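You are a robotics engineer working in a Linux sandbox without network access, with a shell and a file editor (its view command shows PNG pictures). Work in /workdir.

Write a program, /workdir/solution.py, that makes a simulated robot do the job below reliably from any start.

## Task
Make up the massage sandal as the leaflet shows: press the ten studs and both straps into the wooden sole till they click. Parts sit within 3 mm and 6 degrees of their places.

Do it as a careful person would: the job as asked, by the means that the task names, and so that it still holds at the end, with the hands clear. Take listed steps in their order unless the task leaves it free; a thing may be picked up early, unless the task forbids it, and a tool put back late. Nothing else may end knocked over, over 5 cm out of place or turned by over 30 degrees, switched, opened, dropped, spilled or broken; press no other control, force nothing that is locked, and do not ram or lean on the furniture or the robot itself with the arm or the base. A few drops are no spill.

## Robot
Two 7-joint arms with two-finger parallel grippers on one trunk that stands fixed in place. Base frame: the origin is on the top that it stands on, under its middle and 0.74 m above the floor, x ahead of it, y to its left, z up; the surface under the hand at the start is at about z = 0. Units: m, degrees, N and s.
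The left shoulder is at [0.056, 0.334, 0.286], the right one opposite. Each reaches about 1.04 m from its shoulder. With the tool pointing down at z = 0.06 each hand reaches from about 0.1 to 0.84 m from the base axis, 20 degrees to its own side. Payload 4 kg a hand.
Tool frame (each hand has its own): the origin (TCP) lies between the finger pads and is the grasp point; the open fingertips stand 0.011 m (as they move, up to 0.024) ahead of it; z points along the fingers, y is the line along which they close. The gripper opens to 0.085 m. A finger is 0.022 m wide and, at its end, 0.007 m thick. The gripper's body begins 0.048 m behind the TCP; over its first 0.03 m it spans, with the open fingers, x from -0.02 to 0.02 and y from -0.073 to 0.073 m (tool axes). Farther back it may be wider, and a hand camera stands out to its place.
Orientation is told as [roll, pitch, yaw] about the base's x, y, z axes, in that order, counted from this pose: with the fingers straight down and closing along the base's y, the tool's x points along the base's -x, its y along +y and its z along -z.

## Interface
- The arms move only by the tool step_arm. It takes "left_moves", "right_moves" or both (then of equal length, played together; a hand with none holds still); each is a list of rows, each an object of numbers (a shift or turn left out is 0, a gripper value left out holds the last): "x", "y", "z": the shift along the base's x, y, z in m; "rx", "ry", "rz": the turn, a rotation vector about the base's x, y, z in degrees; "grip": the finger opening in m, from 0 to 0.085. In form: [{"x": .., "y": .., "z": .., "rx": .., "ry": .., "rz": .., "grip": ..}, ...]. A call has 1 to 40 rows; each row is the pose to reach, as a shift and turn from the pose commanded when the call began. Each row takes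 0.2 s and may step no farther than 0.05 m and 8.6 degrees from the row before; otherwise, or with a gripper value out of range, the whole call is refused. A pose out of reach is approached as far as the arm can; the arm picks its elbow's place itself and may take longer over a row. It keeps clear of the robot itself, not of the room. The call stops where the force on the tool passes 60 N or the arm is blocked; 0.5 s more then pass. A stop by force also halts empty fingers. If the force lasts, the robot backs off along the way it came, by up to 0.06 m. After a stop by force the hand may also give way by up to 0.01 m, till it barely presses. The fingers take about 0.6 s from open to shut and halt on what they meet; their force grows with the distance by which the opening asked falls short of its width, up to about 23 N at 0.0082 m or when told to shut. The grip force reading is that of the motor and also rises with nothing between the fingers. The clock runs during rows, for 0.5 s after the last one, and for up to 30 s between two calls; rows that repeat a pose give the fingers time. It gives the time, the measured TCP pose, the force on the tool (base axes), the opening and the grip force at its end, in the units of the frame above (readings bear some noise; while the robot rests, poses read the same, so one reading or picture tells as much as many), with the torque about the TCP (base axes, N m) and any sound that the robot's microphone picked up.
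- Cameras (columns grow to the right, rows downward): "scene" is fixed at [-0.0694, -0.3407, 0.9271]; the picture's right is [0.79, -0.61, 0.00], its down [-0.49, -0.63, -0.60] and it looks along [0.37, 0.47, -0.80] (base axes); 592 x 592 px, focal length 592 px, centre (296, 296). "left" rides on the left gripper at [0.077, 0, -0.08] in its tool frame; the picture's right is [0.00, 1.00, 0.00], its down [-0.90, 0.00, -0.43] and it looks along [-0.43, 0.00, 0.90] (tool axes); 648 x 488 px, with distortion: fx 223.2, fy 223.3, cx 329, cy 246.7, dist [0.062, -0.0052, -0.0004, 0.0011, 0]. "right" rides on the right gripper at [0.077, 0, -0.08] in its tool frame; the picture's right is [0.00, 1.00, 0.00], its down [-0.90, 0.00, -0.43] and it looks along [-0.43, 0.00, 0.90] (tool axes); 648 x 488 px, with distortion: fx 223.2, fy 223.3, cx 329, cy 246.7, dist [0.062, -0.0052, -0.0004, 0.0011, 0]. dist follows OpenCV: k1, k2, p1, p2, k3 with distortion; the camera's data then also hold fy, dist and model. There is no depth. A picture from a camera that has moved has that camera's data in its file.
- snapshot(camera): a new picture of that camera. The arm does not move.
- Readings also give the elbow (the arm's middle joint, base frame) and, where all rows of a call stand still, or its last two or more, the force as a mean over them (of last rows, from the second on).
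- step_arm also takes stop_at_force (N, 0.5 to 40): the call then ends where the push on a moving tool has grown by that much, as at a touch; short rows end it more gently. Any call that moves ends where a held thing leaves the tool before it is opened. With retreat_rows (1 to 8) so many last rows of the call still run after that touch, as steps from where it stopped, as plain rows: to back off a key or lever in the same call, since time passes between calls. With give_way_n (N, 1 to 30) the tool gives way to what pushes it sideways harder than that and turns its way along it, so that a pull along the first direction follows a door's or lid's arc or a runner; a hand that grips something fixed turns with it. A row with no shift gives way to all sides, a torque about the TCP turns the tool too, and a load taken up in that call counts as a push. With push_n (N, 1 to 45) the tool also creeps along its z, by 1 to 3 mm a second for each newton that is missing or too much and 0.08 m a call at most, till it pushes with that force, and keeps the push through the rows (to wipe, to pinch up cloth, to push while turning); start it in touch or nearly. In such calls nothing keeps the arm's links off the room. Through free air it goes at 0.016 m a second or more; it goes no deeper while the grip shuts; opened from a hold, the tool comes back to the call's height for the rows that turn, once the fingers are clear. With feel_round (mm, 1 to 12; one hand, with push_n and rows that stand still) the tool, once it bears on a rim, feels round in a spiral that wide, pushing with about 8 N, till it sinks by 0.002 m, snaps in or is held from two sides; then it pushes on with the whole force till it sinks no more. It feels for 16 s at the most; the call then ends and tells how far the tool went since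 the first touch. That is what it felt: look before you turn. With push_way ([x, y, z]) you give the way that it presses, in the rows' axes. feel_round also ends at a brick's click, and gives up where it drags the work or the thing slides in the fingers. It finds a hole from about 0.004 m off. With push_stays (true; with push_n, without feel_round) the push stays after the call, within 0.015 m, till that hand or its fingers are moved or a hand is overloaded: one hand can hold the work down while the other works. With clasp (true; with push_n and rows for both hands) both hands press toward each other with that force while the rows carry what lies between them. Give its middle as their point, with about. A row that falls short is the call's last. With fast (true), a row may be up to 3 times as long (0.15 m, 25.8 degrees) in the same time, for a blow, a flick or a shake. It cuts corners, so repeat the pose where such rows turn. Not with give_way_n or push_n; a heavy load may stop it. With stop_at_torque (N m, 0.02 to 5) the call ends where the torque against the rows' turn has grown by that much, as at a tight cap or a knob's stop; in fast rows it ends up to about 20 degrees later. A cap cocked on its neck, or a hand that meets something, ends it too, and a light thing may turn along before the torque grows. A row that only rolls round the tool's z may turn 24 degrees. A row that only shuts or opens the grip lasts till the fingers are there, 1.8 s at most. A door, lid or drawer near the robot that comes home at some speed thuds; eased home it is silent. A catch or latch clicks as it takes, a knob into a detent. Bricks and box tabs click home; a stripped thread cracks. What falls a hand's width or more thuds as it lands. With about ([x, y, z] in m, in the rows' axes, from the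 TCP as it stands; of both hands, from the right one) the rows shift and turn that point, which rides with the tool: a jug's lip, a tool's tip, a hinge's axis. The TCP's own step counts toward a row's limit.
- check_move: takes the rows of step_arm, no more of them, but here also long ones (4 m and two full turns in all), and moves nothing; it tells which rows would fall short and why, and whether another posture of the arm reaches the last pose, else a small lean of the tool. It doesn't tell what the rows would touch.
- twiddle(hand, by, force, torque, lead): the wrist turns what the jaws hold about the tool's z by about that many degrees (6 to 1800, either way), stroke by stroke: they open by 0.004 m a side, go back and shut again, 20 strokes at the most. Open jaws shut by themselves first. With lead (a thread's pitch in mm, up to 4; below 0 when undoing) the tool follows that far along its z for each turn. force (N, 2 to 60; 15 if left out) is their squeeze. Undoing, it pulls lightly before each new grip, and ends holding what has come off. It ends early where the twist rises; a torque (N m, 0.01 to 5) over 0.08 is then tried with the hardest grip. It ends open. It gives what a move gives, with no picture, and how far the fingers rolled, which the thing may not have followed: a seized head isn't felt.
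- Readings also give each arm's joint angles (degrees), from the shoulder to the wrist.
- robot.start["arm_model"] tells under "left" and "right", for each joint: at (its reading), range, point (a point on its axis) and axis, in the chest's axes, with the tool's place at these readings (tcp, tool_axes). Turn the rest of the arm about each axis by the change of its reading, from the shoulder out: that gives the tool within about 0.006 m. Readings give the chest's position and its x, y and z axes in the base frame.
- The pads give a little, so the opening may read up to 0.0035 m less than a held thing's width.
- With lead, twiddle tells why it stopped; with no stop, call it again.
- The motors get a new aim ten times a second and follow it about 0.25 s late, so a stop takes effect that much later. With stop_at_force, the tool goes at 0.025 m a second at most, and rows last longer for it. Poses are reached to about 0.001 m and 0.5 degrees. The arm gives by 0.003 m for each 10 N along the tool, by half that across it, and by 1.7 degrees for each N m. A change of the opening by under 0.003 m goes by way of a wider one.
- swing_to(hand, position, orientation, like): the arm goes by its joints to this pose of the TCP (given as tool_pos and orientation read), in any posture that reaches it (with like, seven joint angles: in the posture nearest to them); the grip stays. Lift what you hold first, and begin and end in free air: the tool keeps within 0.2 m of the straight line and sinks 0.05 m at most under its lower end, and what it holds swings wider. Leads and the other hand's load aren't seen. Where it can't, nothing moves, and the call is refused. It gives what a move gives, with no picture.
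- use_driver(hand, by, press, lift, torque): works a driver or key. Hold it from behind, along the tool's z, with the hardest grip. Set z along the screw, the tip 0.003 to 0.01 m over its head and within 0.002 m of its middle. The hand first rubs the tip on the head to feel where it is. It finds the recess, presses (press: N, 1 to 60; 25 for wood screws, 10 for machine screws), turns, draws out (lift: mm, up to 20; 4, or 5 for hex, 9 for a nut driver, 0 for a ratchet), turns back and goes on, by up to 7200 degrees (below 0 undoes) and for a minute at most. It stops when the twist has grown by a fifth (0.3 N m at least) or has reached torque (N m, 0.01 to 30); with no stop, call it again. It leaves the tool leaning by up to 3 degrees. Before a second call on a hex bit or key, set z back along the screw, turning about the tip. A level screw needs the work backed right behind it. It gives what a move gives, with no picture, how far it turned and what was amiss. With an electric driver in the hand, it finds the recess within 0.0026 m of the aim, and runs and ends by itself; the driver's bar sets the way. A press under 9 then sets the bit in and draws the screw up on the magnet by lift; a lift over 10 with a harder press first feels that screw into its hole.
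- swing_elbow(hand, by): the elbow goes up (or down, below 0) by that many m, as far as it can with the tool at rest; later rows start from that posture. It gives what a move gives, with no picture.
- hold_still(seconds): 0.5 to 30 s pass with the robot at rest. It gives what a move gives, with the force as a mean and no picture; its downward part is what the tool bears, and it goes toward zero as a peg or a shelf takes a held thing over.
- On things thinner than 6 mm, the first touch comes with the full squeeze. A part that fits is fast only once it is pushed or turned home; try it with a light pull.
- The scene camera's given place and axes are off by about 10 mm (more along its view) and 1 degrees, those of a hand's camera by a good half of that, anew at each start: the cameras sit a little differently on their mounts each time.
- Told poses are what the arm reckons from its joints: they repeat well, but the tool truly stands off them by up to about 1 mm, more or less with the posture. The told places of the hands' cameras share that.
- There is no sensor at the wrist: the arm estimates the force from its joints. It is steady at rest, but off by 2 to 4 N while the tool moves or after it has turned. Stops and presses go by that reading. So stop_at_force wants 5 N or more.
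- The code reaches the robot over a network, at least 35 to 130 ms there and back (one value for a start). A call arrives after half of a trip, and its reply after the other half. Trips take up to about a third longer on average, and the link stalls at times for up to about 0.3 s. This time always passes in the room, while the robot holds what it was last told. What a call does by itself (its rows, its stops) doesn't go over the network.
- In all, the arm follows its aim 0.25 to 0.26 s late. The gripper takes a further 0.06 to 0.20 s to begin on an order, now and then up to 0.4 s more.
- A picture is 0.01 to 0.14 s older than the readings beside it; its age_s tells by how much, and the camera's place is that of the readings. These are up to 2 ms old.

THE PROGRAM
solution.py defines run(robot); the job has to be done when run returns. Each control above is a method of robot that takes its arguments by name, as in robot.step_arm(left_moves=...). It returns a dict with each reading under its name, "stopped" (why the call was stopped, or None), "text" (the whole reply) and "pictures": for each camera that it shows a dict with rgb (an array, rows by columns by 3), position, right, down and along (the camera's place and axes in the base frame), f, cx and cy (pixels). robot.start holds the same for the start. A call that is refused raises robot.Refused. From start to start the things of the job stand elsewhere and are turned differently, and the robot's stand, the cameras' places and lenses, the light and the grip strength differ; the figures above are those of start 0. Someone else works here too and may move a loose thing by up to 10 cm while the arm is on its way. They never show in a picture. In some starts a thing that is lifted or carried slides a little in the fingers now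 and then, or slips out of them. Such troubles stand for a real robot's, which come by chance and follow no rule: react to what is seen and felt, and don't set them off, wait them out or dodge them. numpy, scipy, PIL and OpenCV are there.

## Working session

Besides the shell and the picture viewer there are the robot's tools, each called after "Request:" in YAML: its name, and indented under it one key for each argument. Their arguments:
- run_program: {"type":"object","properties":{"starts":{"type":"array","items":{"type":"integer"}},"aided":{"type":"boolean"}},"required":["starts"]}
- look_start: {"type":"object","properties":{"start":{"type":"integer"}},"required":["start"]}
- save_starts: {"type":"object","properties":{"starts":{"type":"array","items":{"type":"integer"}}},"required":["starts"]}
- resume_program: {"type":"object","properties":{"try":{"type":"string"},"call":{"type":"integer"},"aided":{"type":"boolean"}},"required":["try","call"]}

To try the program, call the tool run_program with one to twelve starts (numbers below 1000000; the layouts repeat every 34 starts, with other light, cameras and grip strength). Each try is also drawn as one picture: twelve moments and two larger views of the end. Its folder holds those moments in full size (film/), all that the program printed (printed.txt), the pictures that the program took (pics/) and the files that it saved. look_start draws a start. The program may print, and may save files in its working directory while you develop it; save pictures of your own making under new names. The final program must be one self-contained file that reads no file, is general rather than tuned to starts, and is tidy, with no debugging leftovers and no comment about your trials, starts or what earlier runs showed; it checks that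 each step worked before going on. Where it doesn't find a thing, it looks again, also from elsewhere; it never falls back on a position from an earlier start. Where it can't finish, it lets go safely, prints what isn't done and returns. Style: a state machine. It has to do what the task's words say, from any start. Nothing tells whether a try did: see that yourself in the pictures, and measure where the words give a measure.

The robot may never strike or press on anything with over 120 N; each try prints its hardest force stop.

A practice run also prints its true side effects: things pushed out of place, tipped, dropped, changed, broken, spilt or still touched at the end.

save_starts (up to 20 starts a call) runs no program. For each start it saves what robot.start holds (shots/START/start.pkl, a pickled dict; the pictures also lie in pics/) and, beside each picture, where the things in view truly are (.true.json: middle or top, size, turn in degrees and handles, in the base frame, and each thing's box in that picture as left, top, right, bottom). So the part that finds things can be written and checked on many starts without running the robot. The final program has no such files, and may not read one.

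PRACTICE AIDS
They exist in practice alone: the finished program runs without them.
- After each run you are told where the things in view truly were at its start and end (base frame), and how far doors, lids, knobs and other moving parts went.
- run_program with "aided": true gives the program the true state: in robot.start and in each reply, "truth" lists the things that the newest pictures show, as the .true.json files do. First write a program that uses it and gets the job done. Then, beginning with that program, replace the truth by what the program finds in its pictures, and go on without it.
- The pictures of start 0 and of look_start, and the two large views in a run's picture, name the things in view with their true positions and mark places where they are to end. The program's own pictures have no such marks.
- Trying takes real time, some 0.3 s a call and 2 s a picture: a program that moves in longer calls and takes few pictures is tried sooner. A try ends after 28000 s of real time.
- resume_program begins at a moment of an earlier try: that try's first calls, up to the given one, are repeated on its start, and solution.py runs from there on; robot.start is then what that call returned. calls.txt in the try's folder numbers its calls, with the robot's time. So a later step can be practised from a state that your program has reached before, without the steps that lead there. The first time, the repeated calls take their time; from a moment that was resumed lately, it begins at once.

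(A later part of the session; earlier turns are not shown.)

```bash
cd /workdir && cat src/g_plan.py
```

```text
# ------------------------------------------------------------------------------------ where to look from

CAMERA_ON_TOOL = np.array([77, 0, -80]) * MM
SURVEY_STOPS = {
    "left": [(0.17, 0.64, 290), (0.42, 0.50, 180), (0.20, 0.09, 250), (0.40, 0.24, 180), (0.46, 0.56, 72), (0.28, 0.60, 130)],
    "right": [(0.30, -0.40, 60), (0.42, -0.20, 180), (0.40, 0.02, 180), (0.20, -0.10, -100), (0.21, 0.07, -10),
              (0.46, -0.20, -25)],
}
SOLE_STOPS = [(30, 0, 0.2), (130, 0, 0.13), (230, 0, 0.13), (80, 25, 0.12)]


def viewpoints(arm, part, obstacles, earlier):
    """Poses from which the hand's camera sees the part close, aslant and not as in the earlier views, the best first."""
    here, options = arm.joints_for(arm.aim), []
    for yaw, aside, height in product(range(0, 360, 30), (-0.9, -0.5, 0, 0.5, 0.9), (0.15, 0.19, 0.25, 0.33)):
        turn = turn_z(yaw) @ FINGERS_DOWN
        sight = turn @ [-0.25, aside, 1]
        pose = Pose(part.middle - sight * height - turn @ CAMERA_ON_TOOL, turn)
        repeats = sum(ramp(angle_between(sight, part.middle - view.camera.p), 65, 0) for view in earlier)
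        way = length(arm.joints_for(pose) - here)
        heappush(options, (arm.strain(pose) + 15 * height - 2 * abs(aside) + 4 * repeats + way / 250, len(options), pose, False))
    while options and np.isfinite(options[0][0]):
        cost, number, pose, checked = heappop(options)
        if checked:
            yield pose
            continue
        below, beside = obstacles.gaps(*arm.balls(pose, arm.gap))
        if min(below, beside) > 20 * MM:
            eye, outline = pose.apply(CAMERA_ON_TOOL), part.outline
            cost += 8 * obstacles.hide(eye, outline + 0.02 * (eye - outline)).mean() + 2 * ramp(beside, 45 * MM, 20 * MM)
            heappush(options, (cost, number, pose, True))


# ------------------------------------------------------------------------------------ how to take and where to put

HOVER = 50 * MM
RELEASE_SLACK = 8 * MM
RELEASE_HEIGHT = 1.2 * MM
Grasp = namedtuple("Grasp", "tool width opening cost least_width")  # the tool's pose is in the part's frame
Plan = namedtuple("Plan", "cost arm grasp pick place inserts")


def pinches(spot, width, ways):
    """Grasps that close along the y of a frame on the part, with the camera on either side, opened wide or narrowly.

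    A way gives the tool's tilt about that y, how far the spot lies aside of the pads' middle line and behind
    their tips (mm), and a cost."""
    grasps = []
    for tilt, aside, depth, cost in ways:
        tool = spot @ Pose(R=turn_y(tilt) @ FINGERS_DOWN) @ Pose((-aside * MM, 0, depth * MM - tip_reach(width)))
        for roll, (slack, risk) in product((0, 180) if tilt % 180 or aside else (0,), ((13, 0), (6, 2))):
            grasps.append(Grasp(tool @ Pose(R=turn_z(roll)), width, width + slack * MM, cost + risk, width))
    return grasps


@lru_cache(maxsize=None)
def grasps_of(kind):
    """The grasps of a kind of part by their use: to press it in, to stand it up on the mat, or just to shift it."""
    shape = SHAPES[kind]
    if shape.is_stud:
        ways = {
            "press": [(0, 0, 3.5, 0), (0, 5, 3.5, 1.5), (15, -5, 2.2, 2), (30, -6.5, 1.8, 3), (40, -7, 1.7, 4)],
            "stand": [(35, 7, 3, 1), (28, 7, 3, 1.5), (43, 7, 2.8, 2)],
            "shift": [(90, 0, 3, 1), (90, 6, 3, 2), (90, -6, 3, 2), (70, 5, 3, 2), (110, -5, 3, 2), (50, 7, 3, 3),
                      (130, -7, 3, 3), (135, 7, 3, 1), (150, 7, 3, 1), (180, 0, 3.5, 1)],
        }
        return {use: pinches(Pose((0, 0, 16 * MM)), shape.width, ways[use]) for use in ways}
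    crown = Pose((0, 0, shape.height - 2 * MM))
    press = pinches(crown, shape.width, [(tilt, 0, 13, tilt / 12) for tilt in (0, 15, 30, 45)])
    stand, shift = pinches(crown, shape.width, [(55, 0, 13, 4)]), []
    to_edge = flat_pose(0, shape.width / 2 - 9 * MM, 90)
    for end, piece in ((1, shape.solids[1]), (-1, shape.solids[6])):
        foot = Pose((end * shape.span / 2, 0, 18 * MM)) @ to_edge
        band = piece.pose @ Pose(R=turn_y(end * 90)) @ to_edge
        stand += pinches(foot, 8 * MM, [(45, 11, 0, 1)])
        stand += pinches(band, 5 * MM, [(45, 11, 0, 3), (33, 11, 0, 3.5), (57, 11, 0, 3.5)])
        shift += pinches(band, 5 * MM, [(90, 0, 2, 1), (70, 6, 1, 2)]) + pinches(foot, 8 * MM, [(135, 11, 0, 1)])
    return {"press": press, "stand": stand, "shift": shift}


def snatches(part):
    """Grasps of a stud from above at any turn. They leave open how it ends up lying, but get it out of a corner."""
    grasps, outline = [], part.outline
    head = part.pose.apply([0, 0, 16 * MM])
    for yaw, aside, (slack, risk) in product(range(0, 360, 15), (0, -5, 5, -9, 9), ((10, 0), (4, 2))):
        frame = pointing_down(head, yaw) @ Pose((aside * MM, 0, 0))
        across = [y for x, y, _ in frame.local(outline) if abs(x) < 15 * MM]
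        width = np.ptp(across)
        tool = frame @ Pose((0, min(across) + width / 2, 4.5 * MM - tip_reach(width)))
        grasps.append(Grasp(part.pose.inverse() @ tool, width, width + slack * MM, abs(aside) / 3 + risk, 7 * MM))
    return grasps


def thumbs_on(kind):
    """In place of grasps: the shut fingertips on top of the part."""
    return pinches(Pose((0, 0, SHAPES[kind].height)), 0, [(0, 0, 0, 0), (15, -4, 0, 3)])[::2]


def tool_poses(part, grasp):
    """All the tool's poses that give this grasp, the part being symmetric."""
    round_about = part.shape.is_stud and not 25 < part.tilt < 155
    return [part.pose @ Pose(R=turn_z(spin)) @ grasp.tool for spin in range(0, 360, 15 if round_about else 180)]


def lean_of(tool):
    return angle_between(tool.R[:, 2], -UP)


def above(tool):
    """From here the hand comes with a part, and to here it lifts one."""
    return tool.shifted(UP * HOVER)


def behind(tool):
    """From here the empty hand comes, and to here it draws back."""
    return tool @ Pose((0, 0, -HOVER))


class Planner:
    """Chooses arm, grasp and place for a part's next move."""

    def __init__(self, scene, part):
        self.scene, self.part = scene, part
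        self.obstacles = {arm: scene.obstacles(scene.parts(but=part), arm) for arm in scene.arms}

    def pose_cost(self, arm, pose, gap, limit=np.inf):
        """What it costs to come to this pose and leave it again with the fingers so far open."""
        def gaps(where):
            return self.obstacles[arm].gaps(*arm.balls(where, gap))

        if lean_of(pose) > 75:
            return np.inf
        cost = arm.strain(pose) + (lean_of(pose) / 50) ** 2
        if cost >= limit:
            return np.inf
        hovers = above(pose), behind(pose)
        cost += max(map(arm.strain, hovers)) / 2 + length(arm.joints_for(pose) - arm.joints_for(arm.aim)) / 400
        if cost >= limit:
            return np.inf
        below, beside = gaps(pose)
        cost += 4 * ramp(beside, 12 * MM, 0) ** 2
        if cost >= limit or min(below, beside) < MM:
            return np.inf
        below, beside = np.min([gaps(hover) for hover in hovers], axis=0)
        cost += 2 * ramp(beside, 40 * MM, 0)
        return cost if cost < limit and min(below, beside) > 3 * MM else np.inf

    def best_pose(self, arm, poses, gap, limit=np.inf, surcharge=lambda pose: 0):
        cost, best = np.inf, None
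        for pose in poses:
            trial = surcharge(pose)
            trial += self.pose_cost(arm, pose, gap, min(cost, limit) - trial)
            if trial < cost:
                cost, best = trial, pose
        return cost, best

    def best_seating(self, arm, grasp, step, limit=np.inf):
        """The best pose of the tool with the part pressed home. The camera should not be turned from the sole."""
        def blindness(tool):
            return 2 * ramp((tool.p - self.scene.sole.p)[:2] @ tool.R[:2, 0], 0, 0.08)

        return self.best_pose(arm, tool_poses(self.scene.seated(step), grasp), grasp.width + RELEASE_SLACK, limit, blindness)

    @cached_property
    def spot_costs(self):
        """For each cell of the bench, how cramped and how far off it is as a place for the part."""
        floor = at_height(BENCH, 10 * MM)
        from_rim = ndimage.distance_transform_edt(self.scene.mat).ravel() * CELL
        from_tall = Obstacles(self.scene.tall).distance(floor + UP * 0.05)
        from_any = self.scene.obstacles(self.scene.parts(but=self.part)).distance(floor)
        room = np.min([from_any, from_rim - 0.05, from_tall - 0.04], axis=0) - self.part.shape.span / 2
        costs = 3 * ramp(room, 0.08, 0.025) + length(floor - self.part.middle) + length(floor - self.scene.sole.p)
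        return np.where(room < 0.025, np.inf, costs)

    def free_spots(self, arm):
        """A few roomy spots on the mat within the arm's reach, each with a cost."""
        costs = self.spot_costs + 9 * ramp(np.abs(length(BENCH - arm.shoulder[:2]) - 0.42), 0.14, 0.38)
        spots = []
        while len(spots) < 10 and np.isfinite(costs.min()):
            spots.append((costs.min(), BENCH[costs.argmin()]))
            costs[length(BENCH - spots[-1][1]) < 0.07] = np.inf
        return spots

    def best_stopover(self, arm, grasp, rest, limit=np.inf):
        """The best pose of the tool to leave the part resting so on the mat, where it can be taken on from."""
        cost, best, gap = np.inf, None, grasp.width + RELEASE_SLACK
        part = Part.resting(self.part.kind, np.zeros(2), rest)
        tool = min(tool_poses(part, grasp), key=lean_of)
        fall = max(2 * MM - tool.apply(hand_shape(round(gap / MM))[1])[:, 2].min(), RELEASE_HEIGHT)
        if fall > (2 if part.tilt < 1 else 14) * MM:
            return cost, best
        for (spot_cost, spot), yaw in product(self.free_spots(arm), range(0, 360, 30)):
            there, trial = flat_pose(*spot, yaw, fall), spot_cost + fall / (4 * MM)
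            if trial < min(cost, limit):
                trial += self.pose_cost(arm, there @ tool, gap, min(cost, limit) - trial)
            if trial < min(cost, limit) and 45 < part.tilt < 135:
                onward, lying = grasps_of(part.kind)["stand"], Part(part.kind, there @ part.pose)
                trial += min(way.cost + self.best_pose(arm, tool_poses(lying, way), way.opening, cost - trial - way.cost)[0]
                             for way in onward if way.cost <= 2)
            if trial < min(cost, limit):
                cost, best = trial, there @ tool
        return cost, best

    def plan(self, step, arm_in_use):
        """Into the step's seat, if one is given and that can be done well, else onto the mat as nearly upright as can be."""
        grasps, rests = grasps_of(self.part.kind), self.part.shape.rests
        as_it_is = max(rests, key=lambda rest: -abs(rest[2, 2] - self.part.pose.R[2, 2]))
        stages = [(0, None, [] if step is None else grasps["press"]), (7, rests[0], grasps["press"] + grasps["stand"]),
                  (22, rests[-2], grasps["shift"]), (40, as_it_is, grasps["shift"]),
                  (40, as_it_is, snatches(self.part) if self.part.shape.is_stud else [])]
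        best = Plan(np.inf, *[None] * 5)
        for stage_cost, rest, choices in stages:
            picks = []
            for grasp, arm in product(choices, self.scene.arms):
                cost = stage_cost + grasp.cost + 0.5 * (arm is not arm_in_use)
                if cost < best.cost:
                    pick_cost, pick = self.best_pose(arm, tool_poses(self.part, grasp), grasp.opening, best.cost - cost)
                    picks.append((cost + pick_cost, arm, grasp, pick))
            for cost, arm, grasp, pick in sorted(picks, key=lambda option: option[0]):
                if cost >= best.cost:
                    break
                if rest is None:
                    place_cost, place = self.best_seating(arm, grasp, step, best.cost - cost)
                else:
                    place_cost, place = self.best_stopover(arm, grasp, rest, best.cost - cost)
                if place:
                    best = Plan(cost + place_cost, arm, grasp, pick, place, rest is None)
        return best if best.arm else None
```

```bash
cd /workdir && cat src/e_view.py
```

```text
# ------------------------------------------------------------------------------------ pictures

MAT_COLOUR = np.array([80, 105, 85], np.float32)
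STUD_KINDS = [kind for kind, shape in SHAPES.items() if shape.is_stud]


def colour_shares(rgb):
    """For each colour of the job, how far each pixel has it (0 to 1). The green mat sets the white balance."""
    image = cv2.GaussianBlur(rgb.astype(np.float32), (0, 0), 0.7)
    sample = cv2.blur(image, (5, 5))[::3, ::3].reshape(-1, 3)
    green = (sample[:, 1] > 1.08 * sample[:, 0]) & (sample[:, 1] > 1.02 * sample[:, 2]) & (sample[:, 1] > 50)
    if green.any():
        image *= MAT_COLOUR / np.median(sample[green], axis=0)
    logs = np.log((image + 8) / (MAT_COLOUR[1] + 8))
    red, blue, light = logs[..., 0] - logs[..., 1], logs[..., 2] - logs[..., 1], logs.max(2)
    purple, cool = blue + red, blue - red
    wood = ramp(red, -0.08, 0.02) * ramp(cool, -0.22, -0.34) * ramp(purple, -0.1, -0.17) * ramp(light, -0.7, -0.4)
    return {
        "red": ramp(red, 0.3, 0.55) * ramp(purple, 0.05, 0.25),
        "blue": ramp(cool, 0.25, 0.55),
        "yellow": ramp(blue, -0.55, -0.8) * ramp(purple, -0.4, -0.55) * ramp(red, 0.34, 0.26),
        "black": (ramp(red, -0.19, -0.11) * ramp(red, 0.15, 0.08) * ramp(cool, -0.45, -0.3)
                  * ramp(purple - 0.14 * light, -0.25, -0.17) * ramp(light, 0.15, -0.05)),
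        "brown": (ramp(red, -0.02, 0.12) * ramp(red, 0.65, 0.45)
                  * ramp(purple - 0.06 * light, -0.21, -0.12) * ramp(light, 0.45, 0.25)),
        "mat": ramp(red, -0.11, -0.19) * ramp(cool, 0.4, 0.25),
        "wood": wood,
        "lit wood": wood * ramp(light, 0, 0.25),
        "white": ramp(np.abs(red), 0.17, 0.12) * ramp(np.abs(blue), 0.26, 0.19) * ramp(light, 0.1, 0.3),
    }


class View:
    """A picture from a hand's camera."""

    def __init__(self, picture, arm):
        axes = Rotation.from_matrix(np.transpose([picture["right"], picture["down"], picture["along"]])).as_matrix()
        self.arm, self.told_camera, self.rgb = arm, Pose(picture["position"], axes), np.asarray(picture["rgb"])
        self.focal = np.array([picture["f"], picture.get("fy", picture["f"])])
        self.centre = np.array([picture["cx"], picture["cy"]])
        self.distortion = np.array(picture.get("dist", np.zeros(5)), float)
        self.fingers = placed(hand_shape(round(arm.gap / MM))[0], arm.pose)
        self.colours = colour_shares(self.rgb)
        self.mask = self.masked_for = None

    @property
    def camera(self):
        return self.told_camera @ self.arm.camera_mount

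    def distort(self, slopes):
        k1, k2, p1, p2, k3 = self.distortion
        x, y = slopes.T
        square = np.minimum(x * x + y * y, 5)
        scale = 1 + square * (k1 + square * (k2 + square * k3)) + 2 * (p1 * y + p2 * x)
        return np.stack([x * scale + p2 * square, y * scale + p1 * square], -1)

    def project(self, points):
        local = self.camera.local(np.reshape(points, (-1, 3)))
        return self.distort(np.clip(local[:, :2] / np.maximum(local[:, 2:], MM), -9, 9)) * self.focal + self.centre

    def rays(self, pixels):
        seen = slopes = (np.reshape(pixels, (-1, 2)) - self.centre) / self.focal
        for _ in range(8):
            slopes = slopes + seen - self.distort(slopes)
        rays = np.c_[slopes, np.ones(len(slopes))] @ self.camera.R.T
        return rays / length(rays)[:, None]

    def on_level(self, pixels, z):
        """The points at height z that these pixels show."""
        eye, rays = self.camera.p, self.rays(pixels)
        return eye + rays * ((z - eye[2]) / np.minimum(rays[:, 2], -1e-3))[:, None]

    def unmasked(self):
        """A coarse copy of the picture that is true where no finger is in the way, and false along its rim."""
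        if self.masked_for is not self.arm.camera_mount:
            self.masked_for, eye = self.arm.camera_mount, self.camera.p
            rows, columns = (np.arange(0, size, 4) + 1.5 for size in self.rgb.shape[:2])
            far = eye + self.rays(grid(rows, columns)[:, ::-1])
            blocked = np.any([solid.grown(2 * MM).blocks(eye, far) for solid in self.fingers], axis=0)
            self.mask = np.pad(~blocked.reshape(len(rows), -1)[1:-1, 1:-1], 1)
        return self.mask

    def cells(self, points):
        """The rows and the columns at which the points lie, or the nearest ones on the picture's rim."""
        return np.clip(np.rint(self.project(points))[:, ::-1], 0, np.subtract(self.rgb.shape[:2], 1)).astype(int).T

    def shows(self, points, obstacles=None):
        """Which points lie in the picture, hidden neither by the fingers nor by the obstacles."""
        points = np.reshape(points, (-1, 3))
        shown = self.unmasked()[tuple(self.cells(points) // 4)]
        if obstacles and shown.any():
            shown[shown] = ~obstacles.hide(self.camera.p, points[shown])
        return shown

    def hole_pixels(self):
        """The middles of small dark spots with wood all round them."""
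        red = cv2.GaussianBlur(self.rgb[..., 0].astype(np.float32), (0, 0), 0.7)
        depth = 1 - red / np.maximum(cv2.morphologyEx(red, cv2.MORPH_CLOSE, np.ones((25, 25))), 1)
        found = []
        for window, blob in blobs(depth > 0.33, 3, 500):
            core = ndimage.binary_dilation(blob)
            rim = ndimage.binary_dilation(core, iterations=2) & ~core
            if self.colours["wood"][window][rim].mean() > 0.7 and self.colours["blue"][window][blob].mean() < 0.1:
                found.append(blob_middle(window, core * ramp(depth[window], 0.2, 0.5)))
        return found

    def stud_pixels(self, kind):
        """The middles of the patches in a stud's colour that are about as large as its head would be on the sole."""
        found = []
        for window, blob in blobs(self.colours[kind] > 0.5, 8, 5000):
            blob = ndimage.binary_fill_holes(blob)
            pixel = blob_middle(window, blob)
            head = Pose(self.on_level(pixel, SOLE_TOP)[0] - UP * PEG_LENGTH).apply(SHAPES[kind].hulls[0])
            if 0.5 < blob.sum() / (cv2.contourArea(cv2.convexHull(self.project(head).astype(np.float32))) + 1) < 1.5:
                found.append(pixel)
        return found


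def blobs(mask, least, most):
    """The connected patches of a mask, each as a window with a border and the patch within it."""
    count, labels, stats, _ = cv2.connectedComponentsWithStats(mask.astype(np.uint8))
    for label in range(1, count):
        left, top, width, height, area = stats[label]
        if least <= area <= most:
            window = np.s_[max(top - 4, 0):top + height + 4, max(left - 4, 0):left + width + 4]
            yield window, labels[window] == label


def blob_middle(window, weights):
    return np.array(ndimage.center_of_mass(weights))[::-1] + [window[1].start, window[0].start]


# ------------------------------------------------------------------------------------ finding the sole

Sighting = namedtuple("Sighting", "view sole holes pixels points filled")


def sight_sole(view, expected=None):
    """Finds the sole by its pattern of holes, for which studs in their places stand in. None if it isn't seen."""
    marks = [("hole", pixel, SOLE_TOP) for pixel in view.hole_pixels()]
    for kind in STUD_KINDS:
        marks += [(kind, pixel, SOLE_TOP + 0.45 * (SHAPES[kind].height - PEG_LENGTH)) for pixel in view.stud_pixels(kind)]
    if len(marks) < 5:
        return None
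    kinds, pixels, heights = map(np.array, zip(*marks))
    places = view.on_level(pixels, heights)[:, :2]
    fits = (kinds[:, None] == "hole") | (kinds[:, None] == HOLE_KINDS)

    # With points as complex numbers, each pair of marks taken for a pair of holes gives a turn and a shift.
    seen, pattern = places @ [1, 1j], HOLES @ [1, 1j]
    seen_spans, spans = seen[:, None] - seen, pattern[:, None] - pattern
    alike = np.abs(np.abs(np.triu(seen_spans))[:, :, None, None] - np.abs(spans)) < 0.1 * np.abs(spans)
    a, b, i, j = np.nonzero(alike & (np.abs(spans) > 0.06) & fits[:, None, :, None] & fits[None, :, None, :])
    if not len(a):
        return None
    turns = seen_spans[a, b] / spans[i, j]
    guesses = turns[:, None] * (pattern - pattern[i, None]) + seen[a, None]
    misses, nearest = cKDTree(places).query(np.stack([guesses.real, guesses.imag], -1))
    votes = fits[nearest, np.arange(len(HOLES))] * ramp(misses, 4 * MM, 1.5 * MM)
    scores = (votes * np.where(kinds == "hole", 1, 1.4)[nearest]).sum(1)
    if expected:
        known = expected.apply(at_height(HOLES, 0))[:, :2] @ [1, 1j]
        scores += 3 * (np.abs(guesses - known).max(1) < 8 * MM)
    best = scores.argmax()
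    if scores[best] < 7.5:
        return None

    holes = np.flatnonzero(votes[best] > 0)
    used = nearest[best, holes]
    filled = kinds[used] != "hole"
    weights = np.where(filled, 0.5, 1) * (0.15 / length(np.c_[places[used], heights[used]] - view.camera.p))
    points = np.c_[HOLES[holes], heights[used]]
    origin = seen[a[best]] - turns[best] * pattern[i[best]]
    fit = least_squares(lambda x: ((flat_pose(*x).apply(points)[:, :2] - places[used]) * weights[:, None]).ravel() / MM,
                        [origin.real, origin.imag, np.angle(turns[best], deg=True)],
                        x_scale=[MM, MM, 1], loss="soft_l1", f_scale=0.2)
    return Sighting(view, flat_pose(*fit.x), holes, pixels[used], points, filled)


def calibrate_camera(arm, sightings):
    """Fits how the camera sits on the hand to sightings of the sole, and tells whether they all agree with that."""
    def misses(x):
        arm.camera_mount = Pose(x[:3] * MM, Rotation.from_rotvec(x[3:6], degrees=True).as_matrix())
        sole = sightings[-1].sole @ flat_pose(x[6] * MM, x[7] * MM, x[8])
        return [seen.view.project(sole.apply(seen.points)) - seen.pixels for seen in sightings]

    fit = least_squares(lambda x: np.r_[np.vstack(misses(x)).ravel(), x[:3] / 20, x[3:6] / 2],
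                        np.zeros(9), loss="soft_l1", f_scale=0.5)
    agreed = all(np.median(length(miss)) < 0.9 for miss in misses(fit.x))
    if not agreed:
        arm.camera_mount = Pose()
    return agreed
```

```bash
cd /workdir && cat src/f_find.py
```

```text
# ------------------------------------------------------------------------------------ finding the large things

CELL = 4 * MM
BENCH_XS, BENCH_YS = np.arange(0, 0.8, CELL), np.arange(-0.56, 0.84, CELL)
BENCH, BENCH_SHAPE = grid(BENCH_XS, BENCH_YS), (len(BENCH_XS), len(BENCH_YS))
PLATE_HEIGHT, SHOE_HEIGHT, LEAFLET_HEIGHT = 15 * MM, 162 * MM, 270 * MM


def tally(views, colours, points, counts=View.shows):
    """For each point: in how many of the views it has each of the colours, and in how many it is seen at all."""
    sums, count = np.zeros((len(colours), len(points))), np.zeros(len(points))
    for view in views:
        (rows, columns), shown = view.cells(points), counts(view, points)
        sums += [view.colours[colour][rows, columns] * shown for colour in colours]
        count += shown
    return sums, count


def bench_map(views, colour, z, obstacles):
    """The tally for one colour over the whole bench at one height."""
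    sums, count = tally(views, [colour], at_height(BENCH, z), lambda view, points: view.shows(points, obstacles))
    return sums.reshape(BENCH_SHAPE), count.reshape(BENCH_SHAPE)


def look_up(chart, points):
    """A bench map's values under the points."""
    return ndimage.map_coordinates(chart, ((points[:, :2] - BENCH[0]) / CELL).T, order=1, output=float)


def bench_rectangles(mask):
    """Rectangles round the broad patches of a bench map, each as middle, size and yaw."""
    disc = cv2.getStructuringElement(cv2.MORPH_ELLIPSE, (13, 13))
    labels, count = ndimage.label(cv2.morphologyEx(mask.astype(np.uint8), cv2.MORPH_OPEN, disc))
    return [cv2.minAreaRect(BENCH[labels.ravel() == label + 1].astype(np.float32)) for label in range(count)]


def fit_outline(chart, corners, guess):
    """Slides and turns an outline (counter-clockwise corners) till a bench map's patch ends at it.

    Gives the contrast across the outline and its pose."""
    probes = list(product(zip(corners, corners[1:]), np.linspace(0.08, 0.92, 12), (-1.5, -0.5, 0.5, 1.5)))
    edges = np.array([a + along * (b - a) for (a, b), along, _ in probes])
    inward = np.array([inset * (b - a)[::-1] * [-1, 1] / length(b - a) for (a, b), _, inset in probes])
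    signs, pose = np.sign([inset for _, _, inset in probes]), guess
    for step in np.geomspace(20, 0.6, 16) * MM:
        points = at_height(edges + inward * max(step, 3 * MM), 0)
        steps = grid(*[[0, -1, 1]] * 3) * [step, step, np.degrees(step / length(corners).max())]
        tries = [pose @ flat_pose(*change) for change in steps]
        contrasts = [2 * (look_up(chart, trial.apply(points)) * signs).mean() for trial in tries]
        pose = tries[np.argmax(contrasts)]
    return max(contrasts), pose


def find_boards(views, obstacles):
    wood, count = bench_map(views, "lit wood", BOARD_TOP, obstacles)
    share, boards = wood / (count + 0.1), []
    corners = np.array([(-1, -1), (1, -1), (1, 1), (-1, 1), (-1, -1)]) * BOARD.half[:2]
    for middle, size, yaw in bench_rectangles(ndimage.binary_closing(share > 0.55, iterations=2)):
        contrast, pose = max((fit_outline(share, corners, flat_pose(*middle, yaw + turn)) for turn in (0, 90)),
                             key=lambda fit: fit[0])
        if contrast > 0.5 and min(size) > 1.2 * BOARD.half[1]:
            boards.append(BOARD.placed(pose))
    return boards


def beyond_mat(mat):
    """The wall behind the mat, and room for the low things that are kept on the bench to its left."""
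    far, left = BENCH[mat.ravel()].max(0) / MM + 5
    return [block((far, far + 300), (-1200, 1400), (0, 1200)), block((-100, far), (left, 1400), (0, 45)),
            block((-100, far), (left + 150, 1400), (0, 120))]


def find_leaflet(views, covered):
    """The leaflet's solids, if a white face of its width rises from the near edge of a covered patch."""
    half_width, half_depth = LEAFLET_FOOT.half[:2] - [0, 5 * MM]
    corners = np.array([(-1, 0), (-1, -1), (1, -1), (1, 0)]) * [half_width, half_depth]
    face = LEAFLET_FACE.pose.apply(grid(np.linspace(-0.9, 0.9, 12), np.linspace(-0.95, 0, 8), [1]) * LEAFLET_FACE.half)
    for (middle, size, yaw), quarter in product(bench_rectangles(covered), range(4)):
        across, deep = np.roll(size, quarter)
        guess = flat_pose(*middle, yaw + 90 * quarter) @ Pose((0, half_depth - deep / 2, 0))
        if across > 1.5 * half_width and guess.R[:, 1] @ guess.p > 0:
            contrast, pose = fit_outline(covered.astype(float), corners, guess)
            white, count = tally(views, ["white"], pose.apply(face))
            if contrast > 0.4 and white.sum() > 0.3 * count.sum():
                return placed(LEAFLET_SOLIDS, pose)
    return []


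def find_clutter(covered, height):
    """Whatever else covers much of the mat is given the room of a shoe on its stand: a plate with a tall body on it."""
    solids = []
    for middle, size, yaw in bench_rectangles(covered):
        body = np.array(size) - 24 * MM * (np.array(size) == min(size))
        solids += [Solid(flat_pose(*middle, yaw, PLATE_HEIGHT / 2), (*np.add(size, 10 * MM), PLATE_HEIGHT)),
                   Solid(flat_pose(*middle, yaw, height / 2), (*body, height), min(body.min() / 2, 50 * MM))]
    return solids


# ------------------------------------------------------------------------------------ finding the parts

SHIFTING, SLIDING, LEVEL, FREE = [0, 1], [0, 1, 5], [0, 1, 2, 5], [0, 1, 2, 3, 4, 5]  # shifts along and turns about x, y, z
FLOORS = np.array([0, BOARD_TOP - PEG_LENGTH, BOARD_TOP, SOLE_TOP])


class Patch:
    """What a view shows of one colour round a point, redrawn square to the line of sight."""
    SIZE, FINE = 64, 4

    def __init__(self, view, kind, point, scene, others):
        eye = view.camera.p
        self.frame, self.range = Pose(eye, facing(point - eye)), length(point - eye)
        self.cell = (0.9 if SHAPES[kind].is_stud else 2.4) * MM
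        steps = (np.arange(self.SIZE) - (self.SIZE - 1) / 2) * self.cell
        points = self.frame.apply(at_height(grid(steps, steps)[:, ::-1], self.range))
        self.usable = scene.in_plain_sight(view, points, others).reshape(self.SIZE, -1).astype(np.float32)
        seen = ndimage.map_coordinates(view.colours[kind], view.project(points).T[::-1], order=1)
        self.seen = seen.reshape(self.SIZE, -1) * self.usable

    def draw(self, part):
        """The part's silhouette, as far as it would be seen."""
        canvas, pose = np.zeros((self.SIZE * self.FINE,) * 2, np.float32), self.frame.inverse() @ part.pose
        for hull in part.shape.hulls:
            points = pose.apply(hull)
            pixels = (points[:, :2] / points[:, 2:] * self.range / self.cell + self.SIZE / 2) * self.FINE - 0.5
            cv2.fillConvexPoly(canvas, cv2.convexHull(np.rint(pixels * 16).astype(np.int32)), 1.0, shift=4)
        return cv2.resize(cv2.erode(canvas, None), (self.SIZE,) * 2, interpolation=cv2.INTER_AREA) * self.usable

    def misses(self, part, blur=1.0):
        return cv2.GaussianBlur(self.draw(part) - self.seen, (0, 0), blur).ravel()

    def offset(self, part):
        """The shift across the line of sight that lays the part best on what is seen."""
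        reach = self.SIZE // 5
        overlap = cv2.matchTemplate(np.pad(self.seen - 0.5 * self.usable, reach), self.draw(part), cv2.TM_CCORR)
        return (np.array(cv2.minMaxLoc(overlap)[3]) - reach) * self.cell

    def overlap(self, part):
        """The area that the part shares with what is seen, and the area of both together close round it."""
        drawn = self.draw(part)
        near = self.seen * cv2.dilate(drawn, np.ones((9, 9)))
        return np.array([np.minimum(drawn, near).sum(), np.maximum(drawn, near).sum()])


def likeness(part, patches):
    shared, together = sum(patch.overlap(part) for patch in patches)
    return shared / (together + 10)


def mismatch(part, patches):
    return sum(np.square(patch.misses(part)).sum() for patch in patches)


def refine_part(part, patches, freedoms, blurs=(3, 2, 2, 1, 1, 1)):
    """Moves the part in the given freedoms till its silhouettes fit."""
    units = np.diag([patches[0].cell / 2] * 3 + [4 if part.shape.is_stud else 2] * 3)[freedoms]

    def moved(change):
        return Part(part.kind, part.pose.turned(change[3:], part.middle).shifted(change[:3]))

    def misses(change):
        trial = moved(change)
        return np.concatenate([patch.misses(trial, blur) for patch in patches])

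    for blur in blurs:
        slopes = np.array([misses(unit) - misses(-unit) for unit in units], float) / 2
        normal = slopes @ slopes.T
        damping = (0.002 * normal.trace() + 1e-6) * np.eye(len(units))
        part = moved(np.clip(np.linalg.solve(normal + damping, -slopes @ misses(np.zeros(6))), -5, 5) @ units)
    return part


def fit_part(kind, point, patches):
    """The part near the point, in whichever way of resting fits the patches best."""
    def doubt(part):
        return mismatch(part, patches) * (1 + ramp(-part.floor, 2 * MM, 6 * MM))

    shape, across = SHAPES[kind], np.vstack([patch.frame.R.T[:2] for patch in patches])
    finalists = []
    for rest in shape.rests:
        guesses = []
        for yaw in [0] if shape.is_stud and abs(rest[2, 2]) > 0.9 else range(0, 360, 20):
            turn = turn_z(yaw) @ rest
            part = Part(kind, Pose(point - turn[:, 2] * shape.height / 2, turn))
            shift = np.linalg.lstsq(across, np.concatenate([patch.offset(part) for patch in patches]), rcond=0.1)[0]
            guesses.append(Part(kind, part.pose.shifted(shift)))
        finalists += [refine_part(part, patches, LEVEL) for part in sorted(guesses, key=doubt)[:2]]
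    resting = min(finalists, key=lambda part: doubt(part) * (1 if part.tilt < 1 else 1.15))
    leaning = refine_part(resting, patches, FREE)
    if doubt(leaning) < 0.6 * doubt(resting):
        return Part(kind, Pose(leaning.pose.p, facing(leaning.pose.R[:, 2]))) if shape.is_stud else leaning
    rise = min(FLOORS - resting.floor, key=abs)
    if rise > -2.5 * MM and (rise < 2.5 * MM or resting.floor < 0):
        return refine_part(Part(kind, resting.pose.shifted(UP * rise)), patches, SLIDING, (1, 1))
    return resting


class Scene:
    """What is known to stand and lie on the bench."""

    def __init__(self, arms):
        self.arms, self.sole, self.loose, self.fitted = arms, None, [], set()
        self.fixed = MAST_SOLIDS + [s for arm in arms for s in placed(SHOULDER_SOLIDS, Pose(arm.shoulder * [1, 1, 0]))]
        self.tall, self.boards = self.fixed + UNSEEN_THINGS, []
        self.bare = self.mat = self.covered = np.zeros(BENCH_SHAPE, bool)

    def map_mat(self, views):
        """Adds to what is known of the mat's outline, and gives the cells within it that were not seen bare."""
        green, count = bench_map(views, "mat", 0, self.obstacles())
        self.bare = self.bare | ndimage.binary_opening(green > 0.7, iterations=5)
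        if not self.bare.any():
            raise Setback("the mat is not in sight")
        cells = self.bare.astype(np.uint8)
        self.mat = ndimage.binary_erosion(cv2.fillConvexPoly(cells, cv2.convexHull(cv2.findNonZero(cells)), 1), iterations=2)
        return self.mat & (green < 0.5) & ((count > 1) | self.covered)

    def map_large_things(self, views):
        latest = next(filter(None, (sight_sole(view, self.sole) for view in reversed(views))), None)
        if latest is None:
            raise Setback("the sole is not in sight")
        self.sole, self.tall, self.boards = latest.sole, list(self.fixed), []
        self.boards = find_boards(views, self.obstacles())
        self.covered = self.map_mat(views)
        leaflet = find_leaflet(views, self.covered)
        self.tall += leaflet
        unexplained = self.map_mat(views) & (self.obstacles().distance(at_height(BENCH, 0)).reshape(BENCH_SHAPE) > 0)
        self.tall += find_clutter(unexplained, SHOE_HEIGHT if leaflet else LEAFLET_HEIGHT) + beyond_mat(self.mat)

    def obstacles(self, parts=(), arm=None):
        """The large things and the given parts; for an arm, the other one in its parking place as well."""
        solids = self.tall + self.boards + [s for part in parts for s in part.solids]
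        solids += placed(SOLE_SOLIDS, self.sole) if self.sole else []
        return Obstacles(solids + [s for other in self.arms if arm and other is not arm for s in other.parked_solids])

    def seated(self, step):
        return Part(LEAFLET_STEPS[step][0], seat_of(step, self.sole))

    def step_of(self, part):
        """The step in whose holes the part stands, or None."""
        for step in range(len(LEAFLET_STEPS)):
            seat = self.seated(step)
            if seat.kind == part.kind and length((seat.middle - part.middle) * [1, 1, 0.6]) < 6 * MM:
                return step
        return None

    def parts(self, but=None):
        return [part for part in self.loose if part is not but] + [self.seated(step) for step in self.fitted]

    def in_plain_sight(self, view, points, parts=()):
        """Which points the view shows against the mat or wood, where nothing else has a part's colour."""
        eye = view.camera.p
        behind = eye + (points - eye) * (eye[2] / np.maximum(eye[2] - points[:, 2], MM))[:, None]
        return (view.shows(points, self.obstacles(parts)) & (look_up(self.mat, behind) > 0.5)
                & ~Obstacles([solid.grown(4 * MM) for solid in self.tall]).hide(eye, behind))

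    def patches(self, views, kind, point, parts=()):
        patches = [Patch(view, kind, point, self, parts) for view in views]
        return [patch for patch in patches if patch.usable.mean() > 0.2]

    def likely_spots(self, views):
        """For each kind, the points above the mat at which most views show its colour, best first."""
        levels = np.arange(8, 82, 8) * MM
        votes = np.zeros((len(SHAPES), len(levels), len(BENCH)))
        for level, z in enumerate(levels):
            points = at_height(BENCH, z)
            cells = np.flatnonzero(tally(views, list(SHAPES), points)[0].max(0) > 1)
            if len(cells):
                sums, count = tally(views, list(SHAPES), points[cells], self.in_plain_sight)
                votes[:, level, cells] = ramp(sums / (count + 1), 0.35, 0.75) * (sums > 1)
        spots = {}
        for (kind, shape), kind_votes in zip(SHAPES.items(), votes):
            heap = ndimage.gaussian_filter(kind_votes.sum(0).reshape(BENCH_SHAPE), 1.2 if shape.is_stud else 8)
            peaks = np.flatnonzero((heap == ndimage.maximum_filter(heap, 5)) & (heap > 0.04))
            spots[kind] = []
            for peak in peaks[np.argsort(-heap.flat[peaks])][:PART_COUNTS[kind] + 2]:
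                weights = kind_votes * (length(BENCH - BENCH[peak]) < (14 if shape.is_stud else 65) * MM)
                spots[kind].append(np.r_[weights.sum(0) @ BENCH, weights.sum(1) @ levels] / (weights.sum() + 1e-9))
        return spots

    def parts_at(self, kind, spots, views):
        """The parts of one kind that the views bear out at these spots."""
        found = []
        for spot in spots:
            near = sorted((view for view in views if view.shows(spot, Obstacles(self.tall))[0]),
                          key=lambda view: length(view.camera.p - spot))
            patches = self.patches(near[:4], kind, spot)
            if len(patches) > 1:
                part = fit_part(kind, spot, patches)
                found.append((likeness(part, patches), part))
        parts = []
        for score, part in sorted(found, key=lambda pair: -pair[0]):
            if score > 0.4 and all(length(part.middle - other.middle) > 12 * MM for other in parts):
                parts.append(part)
        return parts[:PART_COUNTS[kind]]

    def find_parts(self, views):
        return [part for kind, spots in self.likely_spots(views).items() for part in self.parts_at(kind, spots, views)]
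```

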